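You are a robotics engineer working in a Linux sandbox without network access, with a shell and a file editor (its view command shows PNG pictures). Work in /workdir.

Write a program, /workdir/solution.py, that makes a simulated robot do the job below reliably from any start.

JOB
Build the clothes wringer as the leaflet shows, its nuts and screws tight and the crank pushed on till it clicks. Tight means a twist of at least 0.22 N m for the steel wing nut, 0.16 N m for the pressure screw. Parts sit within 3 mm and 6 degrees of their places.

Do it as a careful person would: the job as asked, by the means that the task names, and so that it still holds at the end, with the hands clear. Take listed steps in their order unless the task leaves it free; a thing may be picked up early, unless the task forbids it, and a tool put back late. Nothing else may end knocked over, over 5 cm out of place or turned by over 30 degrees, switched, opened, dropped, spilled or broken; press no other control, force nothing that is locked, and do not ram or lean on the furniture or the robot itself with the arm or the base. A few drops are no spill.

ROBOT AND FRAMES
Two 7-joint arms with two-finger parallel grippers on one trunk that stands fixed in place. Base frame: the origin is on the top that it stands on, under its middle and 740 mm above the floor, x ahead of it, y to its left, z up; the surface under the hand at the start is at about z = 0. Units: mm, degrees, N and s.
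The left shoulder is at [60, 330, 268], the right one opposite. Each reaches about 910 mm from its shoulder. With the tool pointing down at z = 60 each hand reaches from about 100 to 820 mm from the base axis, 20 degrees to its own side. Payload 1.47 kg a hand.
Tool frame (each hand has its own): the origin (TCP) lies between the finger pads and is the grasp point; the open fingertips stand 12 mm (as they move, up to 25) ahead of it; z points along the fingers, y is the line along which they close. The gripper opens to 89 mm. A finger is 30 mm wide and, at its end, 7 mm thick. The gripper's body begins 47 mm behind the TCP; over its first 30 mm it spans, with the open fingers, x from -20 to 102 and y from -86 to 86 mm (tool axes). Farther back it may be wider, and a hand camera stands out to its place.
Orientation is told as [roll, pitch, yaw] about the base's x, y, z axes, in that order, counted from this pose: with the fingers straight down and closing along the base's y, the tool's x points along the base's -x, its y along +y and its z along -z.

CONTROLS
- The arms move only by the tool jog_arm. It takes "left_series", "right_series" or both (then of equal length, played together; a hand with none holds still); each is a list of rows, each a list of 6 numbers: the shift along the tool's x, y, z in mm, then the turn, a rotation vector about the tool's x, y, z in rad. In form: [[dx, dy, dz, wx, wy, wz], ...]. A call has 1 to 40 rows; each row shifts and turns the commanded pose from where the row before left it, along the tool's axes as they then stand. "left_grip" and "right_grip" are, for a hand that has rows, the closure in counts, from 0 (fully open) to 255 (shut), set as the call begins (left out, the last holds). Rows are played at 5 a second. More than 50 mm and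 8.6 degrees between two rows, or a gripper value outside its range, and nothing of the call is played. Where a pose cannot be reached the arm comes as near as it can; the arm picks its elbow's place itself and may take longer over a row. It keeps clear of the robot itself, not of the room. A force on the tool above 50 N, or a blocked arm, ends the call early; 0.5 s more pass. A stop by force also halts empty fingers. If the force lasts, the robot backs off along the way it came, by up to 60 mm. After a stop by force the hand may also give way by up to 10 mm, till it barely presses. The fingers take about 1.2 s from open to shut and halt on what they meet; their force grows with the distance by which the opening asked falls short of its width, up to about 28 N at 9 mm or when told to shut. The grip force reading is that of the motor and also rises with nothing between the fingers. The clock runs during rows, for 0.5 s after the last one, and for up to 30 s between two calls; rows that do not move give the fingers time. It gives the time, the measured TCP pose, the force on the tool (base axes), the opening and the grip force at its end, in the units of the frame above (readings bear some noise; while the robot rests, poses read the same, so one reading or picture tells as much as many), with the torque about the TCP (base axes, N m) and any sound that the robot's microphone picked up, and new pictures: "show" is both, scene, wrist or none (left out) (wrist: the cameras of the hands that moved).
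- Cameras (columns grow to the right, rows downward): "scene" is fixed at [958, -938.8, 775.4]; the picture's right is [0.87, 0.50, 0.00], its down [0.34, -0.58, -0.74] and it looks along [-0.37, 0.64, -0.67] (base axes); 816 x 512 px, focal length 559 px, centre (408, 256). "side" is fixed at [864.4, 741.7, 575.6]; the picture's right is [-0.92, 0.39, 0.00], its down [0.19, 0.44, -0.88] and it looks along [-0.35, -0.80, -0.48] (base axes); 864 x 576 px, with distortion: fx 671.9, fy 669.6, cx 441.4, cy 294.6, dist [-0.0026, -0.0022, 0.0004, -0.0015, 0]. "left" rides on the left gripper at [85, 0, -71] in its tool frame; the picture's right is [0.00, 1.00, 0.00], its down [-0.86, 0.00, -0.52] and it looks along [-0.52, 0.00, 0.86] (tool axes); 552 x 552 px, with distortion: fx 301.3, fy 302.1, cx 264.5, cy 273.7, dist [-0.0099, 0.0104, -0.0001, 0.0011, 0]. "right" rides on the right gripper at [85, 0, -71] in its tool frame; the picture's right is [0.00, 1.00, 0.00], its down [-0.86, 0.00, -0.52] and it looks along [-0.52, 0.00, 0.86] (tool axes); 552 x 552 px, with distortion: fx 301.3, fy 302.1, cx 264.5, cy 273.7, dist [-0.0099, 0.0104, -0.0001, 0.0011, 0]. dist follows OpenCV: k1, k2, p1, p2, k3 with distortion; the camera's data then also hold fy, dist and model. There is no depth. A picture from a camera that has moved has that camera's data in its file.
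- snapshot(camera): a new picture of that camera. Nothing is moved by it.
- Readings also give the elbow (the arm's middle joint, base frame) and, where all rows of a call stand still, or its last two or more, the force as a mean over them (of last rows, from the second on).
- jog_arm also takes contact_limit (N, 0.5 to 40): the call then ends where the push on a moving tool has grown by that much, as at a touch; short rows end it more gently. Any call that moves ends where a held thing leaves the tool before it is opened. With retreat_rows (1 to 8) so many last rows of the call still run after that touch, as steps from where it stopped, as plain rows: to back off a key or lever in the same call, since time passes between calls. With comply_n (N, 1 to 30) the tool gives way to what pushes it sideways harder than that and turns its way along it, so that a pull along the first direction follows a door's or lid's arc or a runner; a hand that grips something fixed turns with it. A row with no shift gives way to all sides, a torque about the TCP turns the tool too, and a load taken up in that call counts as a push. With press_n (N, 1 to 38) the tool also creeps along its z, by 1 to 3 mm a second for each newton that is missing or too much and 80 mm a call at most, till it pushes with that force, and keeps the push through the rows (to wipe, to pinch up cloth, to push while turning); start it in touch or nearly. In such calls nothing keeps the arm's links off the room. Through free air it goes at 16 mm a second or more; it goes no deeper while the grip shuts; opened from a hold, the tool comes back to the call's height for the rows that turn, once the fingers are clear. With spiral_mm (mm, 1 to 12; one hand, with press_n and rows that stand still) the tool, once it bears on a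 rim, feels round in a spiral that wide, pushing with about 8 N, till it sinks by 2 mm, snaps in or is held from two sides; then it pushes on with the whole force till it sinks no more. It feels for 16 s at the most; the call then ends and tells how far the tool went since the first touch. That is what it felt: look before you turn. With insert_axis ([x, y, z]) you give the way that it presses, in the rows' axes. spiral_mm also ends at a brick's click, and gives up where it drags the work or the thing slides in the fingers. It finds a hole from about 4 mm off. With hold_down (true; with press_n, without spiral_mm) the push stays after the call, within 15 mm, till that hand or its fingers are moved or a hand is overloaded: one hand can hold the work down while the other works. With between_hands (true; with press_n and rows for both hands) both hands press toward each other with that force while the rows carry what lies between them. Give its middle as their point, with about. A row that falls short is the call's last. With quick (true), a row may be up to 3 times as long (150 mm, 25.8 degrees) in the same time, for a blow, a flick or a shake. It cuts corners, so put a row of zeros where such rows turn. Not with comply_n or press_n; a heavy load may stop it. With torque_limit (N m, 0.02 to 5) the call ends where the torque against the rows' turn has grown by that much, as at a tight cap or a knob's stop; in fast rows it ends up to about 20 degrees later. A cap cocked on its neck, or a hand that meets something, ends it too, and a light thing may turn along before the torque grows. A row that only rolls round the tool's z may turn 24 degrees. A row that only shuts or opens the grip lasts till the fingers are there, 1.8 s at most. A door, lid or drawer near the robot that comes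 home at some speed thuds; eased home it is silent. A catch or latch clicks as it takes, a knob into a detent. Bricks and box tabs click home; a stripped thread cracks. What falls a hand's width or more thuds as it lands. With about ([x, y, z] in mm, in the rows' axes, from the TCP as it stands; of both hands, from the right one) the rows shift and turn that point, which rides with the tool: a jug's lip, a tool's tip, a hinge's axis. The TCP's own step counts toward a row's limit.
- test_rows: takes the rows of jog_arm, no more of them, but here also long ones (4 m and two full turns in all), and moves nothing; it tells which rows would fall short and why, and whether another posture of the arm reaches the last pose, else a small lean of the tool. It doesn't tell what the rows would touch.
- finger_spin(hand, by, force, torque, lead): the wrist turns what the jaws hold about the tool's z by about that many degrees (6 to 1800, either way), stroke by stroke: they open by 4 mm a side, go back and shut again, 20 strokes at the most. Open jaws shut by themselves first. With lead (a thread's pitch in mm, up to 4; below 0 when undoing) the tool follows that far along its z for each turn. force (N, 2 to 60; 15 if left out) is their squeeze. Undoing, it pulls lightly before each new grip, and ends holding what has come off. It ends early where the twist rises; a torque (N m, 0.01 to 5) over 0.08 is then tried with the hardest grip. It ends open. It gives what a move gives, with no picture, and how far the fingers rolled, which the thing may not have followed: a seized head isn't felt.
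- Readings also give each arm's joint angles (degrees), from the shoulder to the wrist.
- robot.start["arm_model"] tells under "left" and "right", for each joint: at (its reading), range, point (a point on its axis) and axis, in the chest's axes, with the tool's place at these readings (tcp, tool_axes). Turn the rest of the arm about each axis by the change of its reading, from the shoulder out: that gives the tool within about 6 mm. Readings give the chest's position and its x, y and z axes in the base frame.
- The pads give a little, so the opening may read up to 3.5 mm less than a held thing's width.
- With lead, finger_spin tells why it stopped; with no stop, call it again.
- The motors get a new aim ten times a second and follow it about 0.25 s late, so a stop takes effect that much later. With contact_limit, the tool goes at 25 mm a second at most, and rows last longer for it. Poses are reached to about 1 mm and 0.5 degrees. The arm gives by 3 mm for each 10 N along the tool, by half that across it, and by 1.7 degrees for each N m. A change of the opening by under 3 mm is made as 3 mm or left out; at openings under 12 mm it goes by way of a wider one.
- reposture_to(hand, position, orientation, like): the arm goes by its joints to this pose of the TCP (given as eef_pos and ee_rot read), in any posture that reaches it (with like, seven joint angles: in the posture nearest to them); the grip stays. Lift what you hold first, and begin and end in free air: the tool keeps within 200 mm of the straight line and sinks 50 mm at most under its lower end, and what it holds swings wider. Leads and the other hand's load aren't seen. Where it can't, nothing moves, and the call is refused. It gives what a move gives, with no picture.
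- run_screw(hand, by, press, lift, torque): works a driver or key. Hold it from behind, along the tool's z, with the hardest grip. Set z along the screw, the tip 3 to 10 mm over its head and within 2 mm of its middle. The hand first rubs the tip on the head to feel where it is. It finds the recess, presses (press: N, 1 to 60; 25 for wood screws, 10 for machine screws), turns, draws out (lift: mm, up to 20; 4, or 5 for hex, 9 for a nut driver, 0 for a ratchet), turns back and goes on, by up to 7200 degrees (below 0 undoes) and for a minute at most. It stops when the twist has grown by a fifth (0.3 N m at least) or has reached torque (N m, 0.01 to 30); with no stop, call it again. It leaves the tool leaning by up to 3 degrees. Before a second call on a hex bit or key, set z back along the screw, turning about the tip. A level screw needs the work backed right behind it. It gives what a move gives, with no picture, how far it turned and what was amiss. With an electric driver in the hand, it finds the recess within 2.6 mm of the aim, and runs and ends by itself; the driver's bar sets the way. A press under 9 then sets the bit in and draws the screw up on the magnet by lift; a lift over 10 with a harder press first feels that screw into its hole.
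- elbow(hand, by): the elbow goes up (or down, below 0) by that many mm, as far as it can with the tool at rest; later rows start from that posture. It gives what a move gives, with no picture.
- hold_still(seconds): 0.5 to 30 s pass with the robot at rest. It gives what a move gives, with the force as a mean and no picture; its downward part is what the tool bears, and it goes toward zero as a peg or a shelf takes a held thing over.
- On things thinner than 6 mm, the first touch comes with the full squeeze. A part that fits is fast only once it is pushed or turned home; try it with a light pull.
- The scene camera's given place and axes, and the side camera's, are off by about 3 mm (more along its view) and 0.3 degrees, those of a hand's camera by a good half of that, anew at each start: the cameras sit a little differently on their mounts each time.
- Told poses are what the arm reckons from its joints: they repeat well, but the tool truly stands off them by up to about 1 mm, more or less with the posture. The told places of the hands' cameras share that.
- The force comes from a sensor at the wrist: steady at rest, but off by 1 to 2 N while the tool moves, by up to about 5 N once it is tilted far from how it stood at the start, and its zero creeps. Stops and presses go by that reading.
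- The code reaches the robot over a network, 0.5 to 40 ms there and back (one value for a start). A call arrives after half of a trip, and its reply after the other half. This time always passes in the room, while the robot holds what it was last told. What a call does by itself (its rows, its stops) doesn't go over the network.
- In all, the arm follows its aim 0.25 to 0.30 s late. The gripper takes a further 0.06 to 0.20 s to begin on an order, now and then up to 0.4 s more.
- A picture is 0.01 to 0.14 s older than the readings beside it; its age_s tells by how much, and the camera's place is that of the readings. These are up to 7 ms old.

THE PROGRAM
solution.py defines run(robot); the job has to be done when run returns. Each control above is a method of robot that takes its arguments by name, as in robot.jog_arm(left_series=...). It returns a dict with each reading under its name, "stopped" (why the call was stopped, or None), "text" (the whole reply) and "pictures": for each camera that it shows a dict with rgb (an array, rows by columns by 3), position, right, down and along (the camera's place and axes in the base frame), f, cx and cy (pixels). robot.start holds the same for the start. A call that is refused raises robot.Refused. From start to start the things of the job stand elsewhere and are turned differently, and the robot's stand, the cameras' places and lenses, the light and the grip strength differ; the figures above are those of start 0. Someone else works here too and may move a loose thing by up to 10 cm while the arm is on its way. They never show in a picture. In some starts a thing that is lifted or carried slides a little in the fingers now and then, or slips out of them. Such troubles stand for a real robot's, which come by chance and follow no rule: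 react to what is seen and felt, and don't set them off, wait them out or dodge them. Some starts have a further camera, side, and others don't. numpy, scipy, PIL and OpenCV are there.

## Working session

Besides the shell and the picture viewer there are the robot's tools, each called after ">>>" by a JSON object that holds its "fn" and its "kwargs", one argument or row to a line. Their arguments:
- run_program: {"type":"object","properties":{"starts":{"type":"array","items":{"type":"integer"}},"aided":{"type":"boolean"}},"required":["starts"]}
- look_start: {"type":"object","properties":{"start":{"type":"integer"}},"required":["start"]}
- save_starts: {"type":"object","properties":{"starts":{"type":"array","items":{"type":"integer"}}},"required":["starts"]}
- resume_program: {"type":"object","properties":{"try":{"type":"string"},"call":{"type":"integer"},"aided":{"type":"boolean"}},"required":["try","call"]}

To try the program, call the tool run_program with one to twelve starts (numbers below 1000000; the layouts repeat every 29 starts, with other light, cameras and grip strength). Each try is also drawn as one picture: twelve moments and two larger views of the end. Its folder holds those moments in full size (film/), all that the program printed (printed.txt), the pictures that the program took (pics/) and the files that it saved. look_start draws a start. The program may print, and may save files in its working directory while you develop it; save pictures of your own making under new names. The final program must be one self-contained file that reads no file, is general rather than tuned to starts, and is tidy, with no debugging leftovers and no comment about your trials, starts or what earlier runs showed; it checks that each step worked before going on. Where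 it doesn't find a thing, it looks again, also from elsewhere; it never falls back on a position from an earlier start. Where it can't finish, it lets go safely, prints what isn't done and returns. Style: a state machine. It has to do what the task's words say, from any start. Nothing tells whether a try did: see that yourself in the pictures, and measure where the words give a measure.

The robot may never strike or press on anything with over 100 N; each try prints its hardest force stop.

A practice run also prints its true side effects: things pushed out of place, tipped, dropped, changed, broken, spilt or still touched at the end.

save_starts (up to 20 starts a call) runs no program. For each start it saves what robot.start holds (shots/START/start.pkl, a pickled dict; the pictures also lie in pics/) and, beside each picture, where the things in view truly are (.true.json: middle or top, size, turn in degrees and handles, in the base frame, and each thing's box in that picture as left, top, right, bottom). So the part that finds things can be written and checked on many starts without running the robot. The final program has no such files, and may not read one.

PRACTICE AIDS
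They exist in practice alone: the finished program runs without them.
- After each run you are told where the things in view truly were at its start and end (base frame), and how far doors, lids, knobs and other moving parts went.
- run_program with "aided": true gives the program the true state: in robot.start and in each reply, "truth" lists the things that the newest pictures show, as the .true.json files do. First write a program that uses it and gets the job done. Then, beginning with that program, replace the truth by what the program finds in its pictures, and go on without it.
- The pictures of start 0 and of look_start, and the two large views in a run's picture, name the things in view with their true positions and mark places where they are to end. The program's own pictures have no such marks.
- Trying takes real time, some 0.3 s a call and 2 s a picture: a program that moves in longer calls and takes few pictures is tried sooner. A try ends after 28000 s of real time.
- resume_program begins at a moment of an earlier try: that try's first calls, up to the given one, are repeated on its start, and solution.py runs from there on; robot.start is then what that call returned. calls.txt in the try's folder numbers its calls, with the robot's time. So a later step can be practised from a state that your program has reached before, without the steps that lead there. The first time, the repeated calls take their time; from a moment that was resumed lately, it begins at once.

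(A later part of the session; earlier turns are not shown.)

```bash
cd /workdir/dev; for f in p30_parts.py p40_vision.py p60_plan.py p65_way.py p70_job.py; do diff -u ../dev_bak_029safe/$f $f; done
```

```text
--- ../dev_bak_029safe/p40_vision.py	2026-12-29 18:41:01.031189901 +0000
+++ p40_vision.py	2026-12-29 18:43:12.317346533 +0000
@@ -11,7 +11,7 @@
     'brass': ((-0.02, 0.24), (0.04, 1.5), (60, 300)),
     'brown': ((0.26, 0.55), (0.22, 0.75), (55, 235)),
     'orange': ((0.33, 0.7), (0.2, 0.65), (90, 300)),
-    'red': ((0.45, 2.0), (-0.15, 0.2), (70, 300)),
+    'red': ((0.55, 2.0), (-0.15, 0.4), (70, 300)),
     'blue': ((-0.9, -0.12), (-0.95, -0.22), (25, 300)),
 }
 
--- ../dev_bak_029safe/p60_plan.py	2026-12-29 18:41:01.032120698 +0000
+++ p60_plan.py	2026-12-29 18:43:12.320395490 +0000
@@ -33,6 +33,16 @@
             if np.linalg.norm(grip.pose[:2, 3]) > offset]
 
 
+def fallen_grips():
+    """Grips for a screw on its side: from above to get it into the open, and aslant to stand it up from there."""
+    found = (about([(0, -41, 0)], grips(X, 36, [(0, -3.5, 0), (0, -1, 1), (12, -2, 2)], (0, 12), (0, 12, -12, 24, -24)))
+             + about([(0, -41, 0)], grips(Y, 18, [(25, -4, 3), (25, -1, 4)], rolls=(0, 12, -12)))
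+             + about([(0, -25, 0)], grips(Y, 50, [(0, -3, 3), (10, -3, 4)]))
+             + about([(0, -5, 0), (0, 2, 0)], grips(X, 8, [(0, -3, 3)], (0, 12), (0, 20, -20)))
+             + about([(0, -32, 0)], grips(X, 36, [(0, -5, 0), (0, -3.5, 1)], (38, 43))))
+    return [Grip(pose(rotation=rot(X, -90)) @ grip.pose, grip.width, grip.cost) for grip in found]
+
+
 def crank_grips():
     """The crank is held by its arm, aslant, so that it can be turned from lying to hanging.
 
@@ -54,6 +64,10 @@
     usual: float
     doubt: np.ndarray
     grips: list
+    tilt: float = 0.0
+
+    def lying(self, height):
+        return pose(Z * height, rot(X, self.tilt))
 
 
 PAN_GRIPS = (grips(Y, 50, [(22, -1, 0), (22, 3.5, 1)], (0, 10)) + grips(Y, 50, [(0, 3.5, 2), (50, 3.5, 3)])
@@ -88,6 +102,7 @@
     'nut': Kind(2, (4,), 180, 0.43, spread(2, 2, 1, 1, 1, 7), NUT_GRIPS),
     'spring': Kind(2, (4,), 1, 0.63, spread(2, 2, 1, 1, 1, 0.01), SPRING_GRIPS),
 }
+FALLEN_SCREW = Kind(0, (18,), 360, 0.45, spread(4, 4, 4, 8, 6, 15), fallen_grips(), tilt=102)
 
 
 @dataclass
@@ -153,7 +168,7 @@
 
 def laying_down(kind, place):
     rims, play = ((SOCKET.high[2],), (1, 1)) if kind == 'screw' else ((22,), (2, 2))
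-    return Step(kind, kind, [place], rims, play, lands=8, lasting=False)
+    return Step(kind, kind, [place], rims, play, lands=8, fall=6 * (tilt_of(place) > 45), lasting=False)
 
 
 ENDS = (('right', -1), ('left', 1))
@@ -194,8 +209,12 @@
         return SHAPES[self.kind]
 
     @property
+    def fallen(self):
+        return self.kind == 'screw' and tilt_of(self.pose) > 45
+
+    @property
     def sort(self):
-        return KINDS[self.kind]
+        return FALLEN_SCREW if self.fallen else KINDS[self.kind]
 
 
 @dataclass
@@ -313,14 +332,15 @@
     def sightings(self, view, centre, half_span):
         """The likeliest poses of the missing parts in a picture, each with its likeness as a share of the usual."""
         found, others = [], self.wringer()
-        for kind in self.missing():
-            sort, shape = KINDS[kind], SHAPES[kind]
-            for rest in sort.rests:
-                for score, guess in sweep(view, shape, pose(Z * rest), centre, half_span, sort.period, 6):
+        sorts = [*KINDS.items(), ('screw', FALLEN_SCREW)] if self.sockets else KINDS.items()
+        for kind, sort in sorts:
+            shape = SHAPES[kind]
+            for rest in sort.rests if kind in self.missing() else ():
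+                for score, guess in sweep(view, shape, sort.lying(rest), centre, half_span, sort.period, 6):
                     if score > 0.1 and not self.leaflet(guess[None, :3, 3]) > 25:
                         where, likely = track(view, shape, guess, sort.doubt, others)
                         shown = np.mean(view.shows(apply(where, shape.skin), others))
-                        doubts = sum(other.kind == kind and gap(other.pose, where)[0] < 12 for other in self.doubted)
+                        doubts = sum(other.sort is sort and gap(other.pose, where)[0] < 12 for other in self.doubted)
                         likely *= min(1.0, 0.3 + shown) * 0.65 ** doubts / sort.usual
                         found.append((likely, Thing(kind, where, views=(view,))))
         return found
@@ -339,12 +359,13 @@
 
     def settle(self, thing):
         """A part that is seen about level with the table, or a tray's floor, ribs or rim, is taken to lie on it."""
-        shape, doubt = thing.shape, np.minimum(thing.sort.doubt, spread(9, 9, 0.1, 0.1, 0.1, 9))
+        shape, lying = thing.shape, flat(*thing.pose[:3, 3], yaw_of(thing.pose)) @ thing.sort.lying(0)
+        doubt = np.minimum(thing.sort.doubt, in_axes(spread(9, 9, 0.1, 0.1, 0.1, 9), rot(X, 90 * thing.fallen)))
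 
         def miss(level):
             return np.abs(apply(level, shape.corners) - apply(thing.pose, shape.corners))[:, 2].max()
 
-        *levels, on_rim = (flat(*thing.pose[:2, 3], floor - shape.low[2], yaw_of(thing.pose))
+        *levels, on_rim = (shifted(lying, Z * (floor - apply(lying, shape.corners)[:, 2].min()))
                            for floor in (0, TRAY_FLOOR, TRAY_RIBS, TRAY_RIM))
         levels = [level for level in levels if clearance(shape, shifted(level, Z), self.tray_solids()) > -0.5]
         level = min(levels or [on_rim], key=miss)
@@ -462,23 +483,33 @@
     return best
 
 
+def open_spots(bench, size):
+    """Level poses on the large trays' floors, if a part of this size fits there, and on the table."""
+    floors = [tray @ pose((x, y, TRAY_FLOOR)) for side, tray in sorted(bench.trays.items()) if side and size < 150
+              for y in (38, -40) for x in ((0, 45, -45) if size < 60 else (0,))]
+    return floors + [flat(*(bench.frame[:2, 3] - (back, 200)), 0, 0) for back in (150, 185)]
+
+
 def resting_places(bench, kind):
-    """Where a part can be put down to be taken anew: in its socket, on a tray's ribs or floor, or on the table."""
+    """Where a part can be put down to be taken anew: in its socket, on a tray's ribs, or in the open."""
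     if kind == 'screw':
         return [socket @ turn for socket in bench.sockets for turn in turned(0, 0, 0, 30)]
-    shape, trays = SHAPES[kind], [(side, tray) for side, tray in sorted(bench.trays.items()) if side]
+    shape, places = SHAPES[kind], []
     foot, size = pose(-np.r_[(shape.low + shape.high)[:2] / 2, shape.low[2]]), np.ptp(shape.corners)
-    yaws = (90, 270) if size > 150 else range(0, max(KINDS[kind].period, 90), 90)
-    places = [flat(*(bench.frame[:2, 3] - (back, 200)), 0, yaw) for back in (150, 185) for yaw in yaws]
     if kind == 'board':
-        places = [tray @ flat(0, y, TRAY_RIBS, yaw) for side, tray in trays
-                  for y in ((37, -32) if side > 0 else (100,)) for yaw in (0, 180)] + places
-    elif size < 150:
-        places = [tray @ flat(x, y, TRAY_FLOOR, yaw) for _, tray in trays for y in (38, -40)
-                  for x in ((0, 45, -45) if size < 60 else (0,)) for yaw in yaws] + places
+        places = [tray @ flat(0, y, TRAY_RIBS, yaw) for side, tray in sorted(bench.trays.items()) if side
+                  for y in ((37, -32) if side > 0 else (100,)) for yaw in (0, 180)]
+    yaws = (90, 270) if size > 150 else range(0, max(KINDS[kind].period, 90), 90)
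+    places += [spot @ flat(0, 0, 0, yaw) for spot in open_spots(bench, size) for yaw in yaws]
     return [place @ foot for place in places if clearance(shape, shifted(place @ foot, Z), bench.tray_solids()) > 0]
 
 
+def lying_places(bench):
+    """Where a fallen screw can be laid in the open, to be stood up from there."""
+    lying = shifted(FALLEN_SCREW.lying(FALLEN_SCREW.rests[0] - TRAY_FLOOR), Y * 25)
+    return [spot @ turn @ lying for spot in open_spots(bench, 60) for turn in turned(0, 0, 0, 30)]
+
+
 @contextlib.contextmanager
 def supposing(thing, where):
     now, thing.pose = thing.pose, where
@@ -490,9 +521,9 @@
     return any(pick_opening(bench, arm, thing, grip) for arm in arms for grip in thing.sort.grips)
 
 
-def lay_aside(bench, arms, thing, helps):
+def lay_aside(bench, arms, thing, helps, places=None):
     """A step that puts a part down where that helps, with the part and the plan; or None."""
-    for place in sorted(resting_places(bench, thing.kind), key=lambda place: gap(place, thing.pose)[1] // 45):
+    for place in sorted(places or resting_places(bench, thing.kind), key=lambda place: gap(place, thing.pose)[1] // 45):
         if clearance(thing.shape, place, bench.solids(thing)) > 5:
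             step = laying_down(thing.kind, inverse(bench.frame) @ place)
             found = make_plan(bench, arms, [thing], step)
@@ -504,9 +535,9 @@
 
 def make_detour(bench, arms, things, step):
     """Puts one of the parts where it can be taken to its place, or else a neighbour out of the hand's way."""
-    for thing in things:
-        found = can_take(bench, arms, thing) and lay_aside(
-            bench, arms, thing, lambda: make_plan(bench, arms, [thing], step))
+    for thing in [thing for thing in things if can_take(bench, arms, thing)]:
+        make_ready = functools.partial(lay_aside, bench, arms, thing, lambda: make_plan(bench, arms, [thing], step))
+        found = make_ready() or thing.fallen and lay_aside(bench, arms, thing, make_ready, lying_places(bench))
         if found:
             return found
     for thing, other in itertools.product(things, bench.loose()):
--- ../dev_bak_029safe/p70_job.py	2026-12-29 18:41:01.032072221 +0000
+++ p70_job.py	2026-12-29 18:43:12.321178946 +0000
@@ -149,6 +149,14 @@
         view = self.look_at(spots[index], 330 if self.step.long else 260, turn)
         self.bench.review(view)
         self.bench.take_in(self.bench.sightings(view, spots[index][:2], 190))
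+        return self.size_up if any(thing.fallen for thing in self.bench.loose()) else self.choose
+
+    def size_up(self):
+        """Looks at a fallen screw from further sides, as it may lie aslant on something."""
+        self.setbacks += 1
+        for thing in self.bench.loose():
+            for choice in (0, 3) if thing.fallen else ():
+                self.bench.measure(thing, self.look_at(apply(thing.pose, Z * 30), 190, choice, thing))
         return self.choose
 
     # ---- taking a part
@@ -236,7 +244,7 @@
             return track(view, shape, view.tool @ held, in_axes(doubt, axes), self.bench.wringer())
 
         where, likely = fit(spread(0.7, 0.4, 0.5 if self.step.kind == 'screw' else 1.3, 0.3, 0.6, 0.2))
-        if self.step.long or self.step.kind == 'crank':
+        if self.step.long or self.step.kind == 'crank' or self.thing.fallen:
             swung, swung_likely = fit(spread(2, 0.5, 4, 2, 5, 0.3))
             if swung_likely > max(likely + 0.1, 0.6 * self.thing.sort.usual):
                 return swung
```

```bash
cd /workdir/dev; cat p60_plan.py
```

```text
# ---------------------------------------------------------------- how parts are taken and where they go

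@dataclass(eq=False)
class Grip:
    """The tool's pose in a part's axes, the part's width there, and how reluctantly the grip is chosen."""
    pose: np.ndarray
    width: float
    cost: float


def grips(closing, width, places, pitches=(0,), rolls=(0,)):
    """Grips closing along the part's x or y, for each (offset, fingertip height, cost), pitch and roll."""
    aside, found = np.cross(Z, closing), []
    for (offset, height, cost), pitch, roll, sign in itertools.product(places, pitches, rolls, SIDES):
        for side, way in itertools.product(SIDES if offset else (1,), SIDES if pitch else (1,)):
            fingers = rot(closing, way * pitch) @ -Z
            axes = np.array([np.cross(sign * closing, fingers), sign * closing, fingers]).T
            tip = aside * side * offset + Z * (height + 15.5 * np.sin(np.radians(pitch)))
            tool = pose(rotation=rot(aside, roll)) @ pose(tip - fingers * fingertip(width), axes)
            hidden = offset and inverse(tool)[0, 3] < 0
            found.append(Grip(tool, width, cost + pitch / 12 + 0.6 * hidden))
    return found


def about(middles, found):
    """The same grips about other middles."""
    return [Grip(pose(middle) @ grip.pose, grip.width, grip.cost) for middle in middles for grip in found]


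def reaching(closing, width, offset, height, cost):
    """Grips that come in aslant from one side, for a part that stands close to a taller one."""
    return [grip for grip in grips(closing, width, [(offset, height, cost)], (25,))
            if np.linalg.norm(grip.pose[:2, 3]) > offset]


def fallen_grips():
    """Grips for a screw on its side: from above to get it into the open, and aslant to stand it up from there."""
    found = (about([(0, -41, 0)], grips(X, 36, [(0, -3.5, 0), (0, -1, 1), (12, -2, 2)], (0, 12), (0, 12, -12, 24, -24)))
             + about([(0, -41, 0)], grips(Y, 18, [(25, -4, 3), (25, -1, 4)], rolls=(0, 12, -12)))
             + about([(0, -25, 0)], grips(Y, 50, [(0, -3, 3), (10, -3, 4)]))
             + about([(0, -5, 0), (0, 2, 0)], grips(X, 8, [(0, -3, 3)], (0, 12), (0, 20, -20)))
             + about([(0, -32, 0)], grips(X, 36, [(0, -5, 0), (0, -3.5, 1)], (38, 43))))
    return [Grip(pose(rotation=rot(X, -90)) @ grip.pose, grip.width, grip.cost) for grip in found]


def crank_grips():
    """The crank is held by its arm, aslant, so that it can be turned from lying to hanging.

    Held from straight above, it can only be laid elsewhere.
    """
    aslant = [grip for along, pitch in ((32, 14), (32, 22), (32, 30), (34, 38), (36, 45))
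              for grip in about([(0, along, 0)], grips(X, 10, [(0, -7, along / 30 - pitch / 12)], (pitch,)))]
    return ([grip for grip in aslant if grip.pose[1, 2] > 0]
            + about([(0, 40, 0)], grips(X, 10, [(0, -6, 2)], rolls=(9, -9)))
            + about([(36, 70.3, 0)], grips(Y, 22, [(0, -6, 3)])))


@dataclass
class Kind:
    """A sort of thing: how many there are, how it lies and looks, and how it can be held."""
    count: int
    rests: tuple
    period: float
    usual: float
    doubt: np.ndarray
    grips: list
    tilt: float = 0.0

    def lying(self, height):
        return pose(Z * height, rot(X, self.tilt))


PAN_GRIPS = (grips(Y, 50, [(22, -1, 0), (22, 3.5, 1)], (0, 10)) + grips(Y, 50, [(0, 3.5, 2), (50, 3.5, 3)])
             + about([(0, side * 23.8, 0) for side in SIDES], grips(Y, 1.5, [(15, 0, 4), (15, 3.5, 5), (55, 3.5, 7)])))
ROLLER_GRIPS = (grips(Y, 40, [(22, -9, 0), (30, -9, 0.5), (0, -9, 0)], (0, 14))
                + grips(Y, 40, [(0, -5, 2), (25, -5, 2), (50, -7, 4)]))
BOARD_GRIPS = (grips(Y, 45.6, [(20, -7.5, 0), (0, -7.5, 0.3), (40, -7.5, 1)], rolls=(13.5, -13.5))
               + grips(Y, 44, [(0, -4.5, 1), (25, -4.5, 1.5), (0, -2.5, 2), (50, -3.5, 2.5), (80, -3.5, 4)]))
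SADDLE_GRIPS = (grips(X, 33, [(15, -8, 0), (0, -8, 0.5)], (0, 12))
                + [grip for yaw in (0, 45, 90, 135) for grip in grips(rot(Z, yaw) @ X, 8, [(0, 3, 2), (10, 3, 3)])])
BEARING_GRIPS = (grips(X, 33, [(15, 1, 0), (0, 1, 1)], (0, 12)) + grips(X, 33, [(15, 4.5, 2), (24, 1, 3)])
                 + grips(Y, 38, [(0, 1, 2), (15, 1, 3), (0, 4.5, 3)]))
SPRING_GRIPS = [grip for yaw in range(0, 180, 30)
                for grip in grips(rot(Z, yaw) @ X, 17.5, [(0, 17.5, 0.5 * bool(yaw % 90)), (9, 17.5, 3)])
                + reaching(rot(Z, yaw) @ X, 17.5, 8, 6, 3)]
NUT_GRIPS = (grips(Y, 3.5, [(0, 11, 0), (0, 13.8, 2), (18, 13.8, 3)]) + grips(X, 36, [(0, 13.8, 3), (10, 13.8, 4)])
             + reaching(Y, 3.5, 14, 6, 4))
KINDS = {
    'frame': Kind(1, (0,), 180, 0.46, spread(12, 5, 0.7, 0.2, 0.2, 1.5), []),
    'beam': Kind(1, (22, 10), 180, 1.0, spread(5, 3, 2, 2, 0.7, 1),
                 grips(Y, 54, [(20, -5, 0), (0, -5, 0.3)], (0, 10)) + grips(Y, 54, [(0, -2, 2), (45, -5, 3)])),
    'board': Kind(2, (20, 8), 180, 0.88, spread(6, 4, 3, 7, 2, 1.5), BOARD_GRIPS),
    'bar': Kind(1, (20, 8), 180, 0.77, spread(5, 3, 2, 2, 0.7, 1),
                grips(Y, 32, [(20, -6, 0), (0, -6, 0.3), (0, -3, 1.5), (45, -4, 3)], (0, 10))),
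    'crank roller': Kind(1, (24,), 360, 0.63, spread(6, 3, 1.5, 0.01, 0.7, 1), ROLLER_GRIPS),
    'plain roller': Kind(1, (24,), 180, 0.78, spread(6, 3, 1.5, 0.01, 0.7, 1), ROLLER_GRIPS),
    'pan': Kind(1, (14,), 180, 0.55, spread(6, 3, 1.5, 1, 0.7, 1), PAN_GRIPS),
    'crank': Kind(1, (14.7,), 360, 0.6, spread(3, 3, 1, 1, 1, 2), crank_grips()),
    'saddle': Kind(2, (18,), 180, 0.41, spread(2.5, 2.5, 1, 1.5, 1.5, 5), SADDLE_GRIPS),
    'bearing': Kind(2, (14,), 180, 0.42, spread(2.5, 2.5, 1, 1.5, 1.5, 5), BEARING_GRIPS),
    'screw': Kind(2, (4,), 180, 0.42, spread(3, 3, 1, 1, 1, 6), grips(Y, 7.4, [(0, 36, 0)])),
    'nut': Kind(2, (4,), 180, 0.43, spread(2, 2, 1, 1, 1, 7), NUT_GRIPS),
    'spring': Kind(2, (4,), 1, 0.63, spread(2, 2, 1, 1, 1, 0.01), SPRING_GRIPS),
}
FALLEN_SCREW = Kind(0, (18,), 360, 0.45, spread(4, 4, 4, 8, 6, 15), fallen_grips(), tilt=102)


@dataclass
class Step:
    """A leaflet step for one part or, if it is not lasting, a step that only lays the part down.

    goals: the poses, in the frame's axes, at which the hand may leave the part.
    rims: how far out from there, along the way in, the part passes edges on which it can catch.
    play: by how much it may be off along x and y and still pass them.
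    lands: how near to its goal it has to come before it bears on something.
    fall: from how high it may be let slide home where the hand can't follow it.
    sway: how far it is swayed lengthwise once it has entered, to find guides on which it must not drag.
    twist, pitch: the torque that makes it tight, and how far it sinks with a turn.
    """
    name: str
    kind: str
    goals: list
    rims: tuple
    play: tuple
    lands: float = 2.5
    fall: float = 0.0
    sway: float = 0.0
    twist: float = 0.0
    pitch: float = 0.0
    lasting: bool = True

    @property
    def long(self):
        return bool(np.ptp(SHAPES[self.kind].corners) > 150)

    @property
    def aslant(self):
        return self.lasting and self.kind in ('board', 'crank')

    def axes(self, goal):
        """Turns the part's axes so that z points back along the way in; a tipped board comes in half as slanted."""
        if self.aslant and self.kind == 'crank':
            return pose(rotation=rot(Y, 90))
        return pose(rotation=rot(unit(np.cross(Z, goal[2, :3])), tilt_of(goal) / (2 if self.aslant else 1)))

    def before(self, goal, height):
        """A goal drawn back along the way in."""
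        return goal @ pose(self.axes(goal)[:3, 2] * height)

    def standoff(self, tool):
        """From where the hand comes to a pose at the frame, and to where it leaves."""
        return tool @ pose((0, 0, -55)) if self.aslant else shifted(tool, Z * 25)


def turned(x, y, z, by):
    return [flat(x, y, z, yaw) for yaw in range(0, 360, by)]


def tipped_board(side):
    """A board goes onto its pins tipped outward over the brackets' ends, to make room for the hand."""
    return [pose((0, side * 52.2, 72 + 15.8 * np.tan(np.radians(tip))), rot(X, -side * tip)) @ goal
            for tip in (20, 21, 22) for goal in turned(0, 0, 6, 180)]


def crank_at(x, swing=0):
    return pose((x, 0, 110), rot(X, swing - 90))


def laying_down(kind, place):
    rims, play = ((SOCKET.high[2],), (1, 1)) if kind == 'screw' else ((22,), (2, 2))
    return Step(kind, kind, [place], rims, play, lands=8, fall=6 * (tilt_of(place) > 45), lasting=False)


ENDS = (('right', -1), ('left', 1))
BEAM_SEAT = pose((0, 0, 192))
CRANK_ON, CRANK_HOME = 167.0, 162.0
STEPS = [
    Step('drip pan', 'pan', turned(0, 0, 22, 180), (172, 167, 4), (2, 2), sway=1.6),
    *[Step(f'{name} bearing', 'bearing', turned(end * POST, 0, 66, 180), (128, 124.5), (0.8, 0.8), fall=80)
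      for name, end in ENDS],
    Step('plain roller', 'plain roller', turned(0, 0, 70, 180), (134, 26, 11), (1.5, 1.2), lands=6),
    Step('crank roller', 'crank roller', turned(0, 0, 110, 360), (94, 88, 80, 74), (1.5, 0.8), lands=7),
    *[Step(f'{name} saddle', 'saddle', turned(end * POST, 0, 136.3, 180), (61.7, 57.7), (0.8, 0.6), fall=52)
      for name, end in ENDS],
    *[Step(f'{name} spring', 'spring', turned(end * POST, 0, 138, 30), (46,), (3, 3), fall=35)
      for name, end in ENDS],
    Step('pressure bar', 'bar', turned(0, 0, 168.5, 180), (21.5,), (1, 0.6), lands=4),
    Step('top beam', 'beam', turned(0, 0, 192, 180), (24,), (0.7, 0.7), lands=3),
    *[Step(f'{name} wing nut', 'nut', turned(end * POST, -end * 20, 200, 30), (8,), (1, 1),
           lands=15, twist=0.22, pitch=1.0) for name, end in ENDS],
    *[Step(f'{name} pressure screw', 'screw', turned(end * 58, 0, 175, 30), (25, 8), (1, 1),
           lands=17, twist=0.16, pitch=1.25) for name, end in ENDS],
    *[Step(f'{name} feed board', 'board', tipped_board(side), (8,), (1, 1), lands=3)
      for name, side in (('near', 1), ('far', -1))],
    Step('crank', 'crank', [crank_at(CRANK_ON, swing) for swing in range(0, 33, 8)], (14.6, 11), (0.9, 0.9), lands=4),
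]


@dataclass(eq=False)
class Thing:
    """Something that has been seen, in these views. Once it is built in, `seat` is its pose in the frame's axes."""
    kind: str
    pose: np.ndarray
    seat: np.ndarray = None
    views: tuple = ()

    @property
    def shape(self):
        return SHAPES[self.kind]

    @property
    def fallen(self):
        return self.kind == 'screw' and tilt_of(self.pose) > 45

    @property
    def sort(self):
        return FALLEN_SCREW if self.fallen else KINDS[self.kind]


@dataclass
class Plan:
    """Which arm takes a part by which grip, opened how wide, to which goal, and how far above it lets go."""
    arm: object
    grip: Grip
    opening: float
    goal: np.ndarray
    release: float


def clearance(shape, where, others):
    """The least gap between a shape and the others, negative where they overlap; at most 8 mm."""
    least = 8.0
    for other, there in others:
        for a, b, into in ((shape, other, inverse(there) @ where), (other, shape, inverse(where) @ there)):
            points = apply(into, a.skin)
            points = points[np.all((points > b.low - least) & (points < b.high + least), 1)]
            if len(points):
                least = min(least, float(b.depth(points).min()))
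    return least


class Bench:
    """What is known of the table: the frame, the parts and the room around them.

    sockets: where the screws stood at first.
    doubted: sightings that came to nothing.
    failed: poses of the tool at which a grip did not work out.
    """

    def __init__(self):
        self.frame, self.things, self.trays = np.eye(4), [], {}
        self.sockets, self.doubted, self.failed = [], [], []

    def set_frame(self, frame):
        self.frame = frame
        for thing in self.things:
            if thing.seat is not None:
                thing.pose = frame @ thing.seat

    def loose(self, kind=None):
        return [thing for thing in self.things if thing.seat is None and kind in (None, thing.kind)]

    def missing(self):
        kinds = [thing.kind for thing in self.things] + ['frame']
        return [kind for kind, sort in KINDS.items() if kinds.count(kind) < sort.count]

    def built(self, but=None):
        return [(thing.shape, thing.pose) for thing in self.things if thing.seat is not None and thing is not but]

    def wringer(self, but=None):
        return [(FRAME, self.frame)] + self.built(but)

    def solids(self, but=None):
        return [(FRAME, self.frame)] + [(thing.shape, thing.pose) for thing in self.things if thing is not but]

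    def tray_solids(self):
        return [(LARGE_TRAY if side else SMALL_TRAY, where) for side, where in self.trays.items()]

    def ill_luck(self, tool):
        """A cost for gripping where, and as, it has failed before."""
        return sum(1 + (angle < 20) for distance, angle in (gap(tool, other) for other in self.failed) if distance < 15)

    def hidden(self, thing, eye):
        """The share of a thing's edges that the wringer hides from an eye."""
        points = apply(thing.pose, thing.shape.seen(apply(inverse(thing.pose), eye))[0])
        return float(np.mean(np.any([shape.blocks(apply(inverse(where), eye), apply(inverse(where), points), 0.3)
                                     for shape, where in self.wringer(thing)], 0)))

    def add_tray(self, view, side, centre):
        """Fits a tray to the blue in a picture: a large one on either side, the small one ahead."""
        axis, shape = np.arange(-230.0, 231), LARGE_TRAY if side else SMALL_TRAY
        ground = np.dstack([*np.meshgrid(centre[0] + axis, centre[1] + axis), np.full((461, 461), 14.0)])
        blue, brush = (sample(view.paint('blue'), view.project(ground)) > 0.5).astype(np.uint8), np.ones((3, 3))
        blue = cv2.morphologyEx(cv2.morphologyEx(blue, cv2.MORPH_CLOSE, brush), cv2.MORPH_OPEN, brush)
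        for outline in cv2.findContours(blue, cv2.RETR_EXTERNAL, cv2.CHAIN_APPROX_SIMPLE)[0]:
            middle, size, yaw = cv2.minAreaRect(outline)
            if np.allclose(sorted(size), sorted(2 * shape.high[:2]), atol=20):
                self.trays[side] = flat(*(np.add(centre, middle) - 230), 0, wrap(yaw, 90) + 180 * (side < 0))

    def leaflet(self, points):
        """The height of the room that is left to the leaflet on its stand, beside and behind the frame."""
        foot = min(self.frame[0, 3] - 110, 340)
        beside = (points[:, 1] > self.frame[1, 3] - 30) & (points[:, 0] > 90)
        return np.where(beside, np.clip((foot - points[:, 0]) * 1.8, 0, 275), 0)

    def ceiling(self, points):
        """The height above which points can be moved about freely."""
        x, y, _ = np.abs(apply(inverse(self.frame), points)).T
        peak = max(where[2, 3] + shape.high[2] + (45 if shape is SHAPES['beam'] else 20)
                   for shape, where in self.wringer())
        top = np.where((x < 160) & (y < 55), peak, np.where((x < 250) & (y < 100), 135, 75))
        return np.maximum(top, self.leaflet(points + (-20, 20, 0)) + 15)

    def room_for(self, tool, opening, but, margin):
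        """Whether the hand at this pose keeps clear of the table, the room and all parts but one."""
        hand = hand_shape(int(round(opening)))
        skin = apply(tool, hand.skin)
        if np.any(skin[:, 2] < self.leaflet(skin) + 1.5) or skin[:, 1].max() > self.frame[1, 3] + 620:
            return False
        sockets = [(SOCKET, socket) for socket in self.sockets]
        return clearance(hand, tool, self.solids(but) + self.tray_solids() + sockets) > margin

    def reachable(self, arm, tool):
        """Whether the arm reaches a pose with its wrist and forearm clear of the wringer and the leaflet."""
        angles = arm.chain.solve(tool)
        if angles is None:
            return False
        balls = arm.chain.links(angles)
        return (np.all(balls[:, 2] > self.leaflet(balls - X * 10))
                and all(shape.depth(apply(inverse(where), balls)).min() > 45 for shape, where in self.wringer()))

    def sightings(self, view, centre, half_span):
        """The likeliest poses of the missing parts in a picture, each with its likeness as a share of the usual."""
        found, others = [], self.wringer()
        sorts = [*KINDS.items(), ('screw', FALLEN_SCREW)] if self.sockets else KINDS.items()
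        for kind, sort in sorts:
            shape = SHAPES[kind]
            for rest in sort.rests if kind in self.missing() else ():
                for score, guess in sweep(view, shape, sort.lying(rest), centre, half_span, sort.period, 6):
                    if score > 0.1 and not self.leaflet(guess[None, :3, 3]) > 25:
                        where, likely = track(view, shape, guess, sort.doubt, others)
                        shown = np.mean(view.shows(apply(where, shape.skin), others))
                        doubts = sum(other.sort is sort and gap(other.pose, where)[0] < 12 for other in self.doubted)
                        likely *= min(1.0, 0.3 + shown) * 0.65 ** doubts / sort.usual
                        found.append((likely, Thing(kind, where, views=(view,))))
        return found

    def measure(self, thing, view):
        """Fits a loose part to a new picture and, unless it has moved, to the earlier ones; gives its likeness."""
        sort, others = thing.sort, self.solids(thing)
        alone, jointly = (track(view, thing.shape, thing.pose, sort.doubt, others, earlier)
                          for earlier in ((), thing.views))
        moved = alone[1] > jointly[1] + 0.2 * sort.usual
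        where, likely = alone if moved else jointly
        if likely > 0.5 * sort.usual:
            thing.pose, thing.views = where, (view,) if moved else (*thing.views[-2:], view)
            self.settle(thing)
        return likely / sort.usual

    def settle(self, thing):
        """A part that is seen about level with the table, or a tray's floor, ribs or rim, is taken to lie on it."""
        shape, lying = thing.shape, flat(*thing.pose[:3, 3], yaw_of(thing.pose)) @ thing.sort.lying(0)
        doubt = np.minimum(thing.sort.doubt, in_axes(spread(9, 9, 0.1, 0.1, 0.1, 9), rot(X, 90 * thing.fallen)))

        def miss(level):
            return np.abs(apply(level, shape.corners) - apply(thing.pose, shape.corners))[:, 2].max()

        *levels, on_rim = (shifted(lying, Z * (floor - apply(lying, shape.corners)[:, 2].min()))
                           for floor in (0, TRAY_FLOOR, TRAY_RIBS, TRAY_RIM))
        levels = [level for level in levels if clearance(shape, shifted(level, Z), self.tray_solids()) > -0.5]
        level = min(levels or [on_rim], key=miss)
        if miss(level) < 3 + np.ptp(shape.corners) / 100 / len(thing.views) ** 2:
            thing.pose = refine(thing.views, shape, level, level, doubt, self.solids(thing), (4, 3, 2.5, 2))

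    def review(self, view):
        """Forgets the loose parts that a picture no longer shows where they were."""
        for thing in self.loose():
            shown = np.mean(view.shows(apply(thing.pose, thing.shape.corners), self.wringer()))
            if shown > 0.9 and self.measure(thing, view) < 0.5:
                self.things.remove(thing)

    def take_in(self, sightings):
        """Adds the sightings that are still missing and overlap nothing known: clear ones and plain kinds first."""
        def rank(sighting):
            return sighting[0] < 0.75, list(KINDS).index(sighting[1].kind), -sighting[0]

        for likely, thing in sorted(sightings, key=rank):
            if thing.kind in self.missing() and likely > 0.6 and not self.occupied(thing):
                self.things.append(thing)
                self.settle(thing)

    def occupied(self, thing):
        def within(a, here, b, there):
            points = apply(inverse(there) @ here, a.skin)
            inside = np.all((points[:, :2] > b.low[:2]) & (points[:, :2] < b.high[:2]), 1)
            return np.mean(inside & (b.depth(points) < 5))
        return any(max(within(thing.shape, thing.pose, *other), within(*other, thing.shape, thing.pose)) > 0.15
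                   for other in self.solids(thing))


def strain(arm, tool):
    """How awkward a pose is: far out, across the table, leaning back toward the wall, or near the wrist's stop."""
    wound = arm.chain.winding(tool)
    across = max(0.0, -np.sign(arm.chain.shoulder[1]) * tool[1, 3])
    cramped = max(0.0, 460 - np.hypot(*(apply(tool, (0, 0, -247)) - arm.chain.shoulder)[:2])) * (arm.side == 'left')
    far = max(0.0, arm.chain.stretch(tool) - 0.8)
    return (far * 12) ** 2 + across / 200 + cramped / 60 + (abs(wound - 180) / 160) ** 4


def downward(tool):
    return tool[2, 2] < -0.55


def parting_opening(grip):
    return max(grip.width + 6, 13.0)


def hover(arm, tool):
    """Where the hand waits over a grip: drawn in toward the shoulder if the arm is nearly stretched."""
    above = shifted(tool @ pose((0, 0, -30)), Z * 70)
    inward = unit((arm.chain.shoulder - above[:3, 3]) * (1, 1, 0))
    return shifted(above, inward * 650 * max(0.0, arm.chain.stretch(above) - 0.95))


def pick_opening(bench, arm, thing, grip):
    """The widest useful opening with which the hand gets at a part by this grip, or None."""
    tool = thing.pose @ grip.pose
    way = [tool, tool @ pose((0, 0, -30)), shifted(tool @ pose((0, 0, -30)), Z * 35), hover(arm, tool)]
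    if not downward(tool) or not all(bench.reachable(arm, at) for at in (way[0], way[-1])):
        return None
    for spare in (14, 10, 6) if bench.room_for(tool, grip.width, thing, 1.2) else ():
        opening = float(np.clip(grip.width + spare, 13, 88))
        if all(bench.room_for(at, opening, thing, 1.2) for at in way):
            return opening
    return None


def release_height(bench, arm, thing, grip, goal, step):
    """The least height above a goal at which the hand can let go of the part, or None."""
    def tool(height):
        return bench.frame @ step.before(goal, height) @ grip.pose

    def free(at, opening=parting_opening(grip)):
        return bench.room_for(at, opening, thing, 1.2)

    outside = step.standoff(tool(step.rims[0] + 4))
    if not all(bench.reachable(arm, at) for at in (outside, tool(0))):
        return None
    centred = grip.width < 10 and np.allclose(grip.pose[:2, 2:], 0)
    if step.twist and not (centred and 290 < arm.chain.winding(outside) < 335):
        return None
    for lift in np.arange(0, step.fall + 1, 1.0 if step.fall < 40 else 3.0):
        if free(tool(lift)):
            opening = grip.width if step.aslant else parting_opening(grip)
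            clear = all(free(tool(height), opening) for height in np.arange(step.rims[0] + 6, lift, -15))
            return float(lift) if clear and free(outside) and free(shifted(outside, Z * 40)) else None
    return None


def make_plan(bench, arms, things, step):
    """The easiest way to take one of the parts straight to its place: the part and the plan, or None."""
    options = []
    for thing, grip in [(thing, grip) for thing in things for grip in thing.sort.grips]:
        tool, goals = thing.pose @ grip.pose, [goal for goal in step.goals if downward(goal @ grip.pose)]
        for arm in arms if goals and downward(tool) else ():
            cost = grip.cost + strain(arm, tool) + bench.ill_luck(tool)
            for goal in goals:
                awkward = strain(arm, bench.frame @ goal @ grip.pose) + tilt_of(inverse(step.goals[0]) @ goal) / 6
                options.append((cost + awkward, thing, arm, grip, goal))
    best, lowest, openings, releases = None, np.inf, {}, {}
    for cost, thing, arm, grip, goal in sorted(options, key=lambda option: option[0]):
        if cost >= lowest:
            break
        taking, leaving = (thing, arm, grip), (arm, grip.width, *np.round(goal @ grip.pose, 2).flat)
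        if taking not in openings:
            openings[taking] = pick_opening(bench, arm, thing, grip)
        if openings[taking] and leaving not in releases:
            releases[leaving] = release_height(bench, arm, thing, grip, goal, step)
        if openings[taking] and releases[leaving] is not None:
            cost += releases[leaving] / 25 + (grip.width + 14 - openings[taking]) / 6
            if cost < lowest:
                best, lowest = (thing, Plan(arm, grip, openings[taking], goal, releases[leaving])), cost
    return best


def open_spots(bench, size):
    """Level poses on the large trays' floors, if a part of this size fits there, and on the table."""
    floors = [tray @ pose((x, y, TRAY_FLOOR)) for side, tray in sorted(bench.trays.items()) if side and size < 150
              for y in (38, -40) for x in ((0, 45, -45) if size < 60 else (0,))]
    return floors + [flat(*(bench.frame[:2, 3] - (back, 200)), 0, 0) for back in (150, 185)]


def resting_places(bench, kind):
    """Where a part can be put down to be taken anew: in its socket, on a tray's ribs, or in the open."""
    if kind == 'screw':
        return [socket @ turn for socket in bench.sockets for turn in turned(0, 0, 0, 30)]
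    shape, places = SHAPES[kind], []
    foot, size = pose(-np.r_[(shape.low + shape.high)[:2] / 2, shape.low[2]]), np.ptp(shape.corners)
    if kind == 'board':
        places = [tray @ flat(0, y, TRAY_RIBS, yaw) for side, tray in sorted(bench.trays.items()) if side
                  for y in ((37, -32) if side > 0 else (100,)) for yaw in (0, 180)]
    yaws = (90, 270) if size > 150 else range(0, max(KINDS[kind].period, 90), 90)
    places += [spot @ flat(0, 0, 0, yaw) for spot in open_spots(bench, size) for yaw in yaws]
    return [place @ foot for place in places if clearance(shape, shifted(place @ foot, Z), bench.tray_solids()) > 0]


def lying_places(bench):
    """Where a fallen screw can be laid in the open, to be stood up from there."""
    lying = shifted(FALLEN_SCREW.lying(FALLEN_SCREW.rests[0] - TRAY_FLOOR), Y * 25)
    return [spot @ turn @ lying for spot in open_spots(bench, 60) for turn in turned(0, 0, 0, 30)]


@contextlib.contextmanager
def supposing(thing, where):
    now, thing.pose = thing.pose, where
    yield
    thing.pose = now


def can_take(bench, arms, thing):
    return any(pick_opening(bench, arm, thing, grip) for arm in arms for grip in thing.sort.grips)


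def lay_aside(bench, arms, thing, helps, places=None):
    """A step that puts a part down where that helps, with the part and the plan; or None."""
    for place in sorted(places or resting_places(bench, thing.kind), key=lambda place: gap(place, thing.pose)[1] // 45):
        if clearance(thing.shape, place, bench.solids(thing)) > 5:
            step = laying_down(thing.kind, inverse(bench.frame) @ place)
            found = make_plan(bench, arms, [thing], step)
            with supposing(thing, place):
                if found and helps():
                    return step, *found
    return None


def make_detour(bench, arms, things, step):
    """Puts one of the parts where it can be taken to its place, or else a neighbour out of the hand's way."""
    for thing in [thing for thing in things if can_take(bench, arms, thing)]:
        make_ready = functools.partial(lay_aside, bench, arms, thing, lambda: make_plan(bench, arms, [thing], step))
        found = make_ready() or thing.fallen and lay_aside(bench, arms, thing, make_ready, lying_places(bench))
        if found:
            return found
    for thing, other in itertools.product(things, bench.loose()):
        if other is not thing and other.kind != 'screw' and gap(thing.pose, other.pose)[0] < 160:
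            with supposing(other, shifted(other.pose, -Z * 500)):
                hinders = can_take(bench, arms, thing)
            found = hinders and not can_take(bench, arms, thing) and lay_aside(
                bench, arms, other, lambda: can_take(bench, arms, thing))
            if found:
                return found
    return None
```

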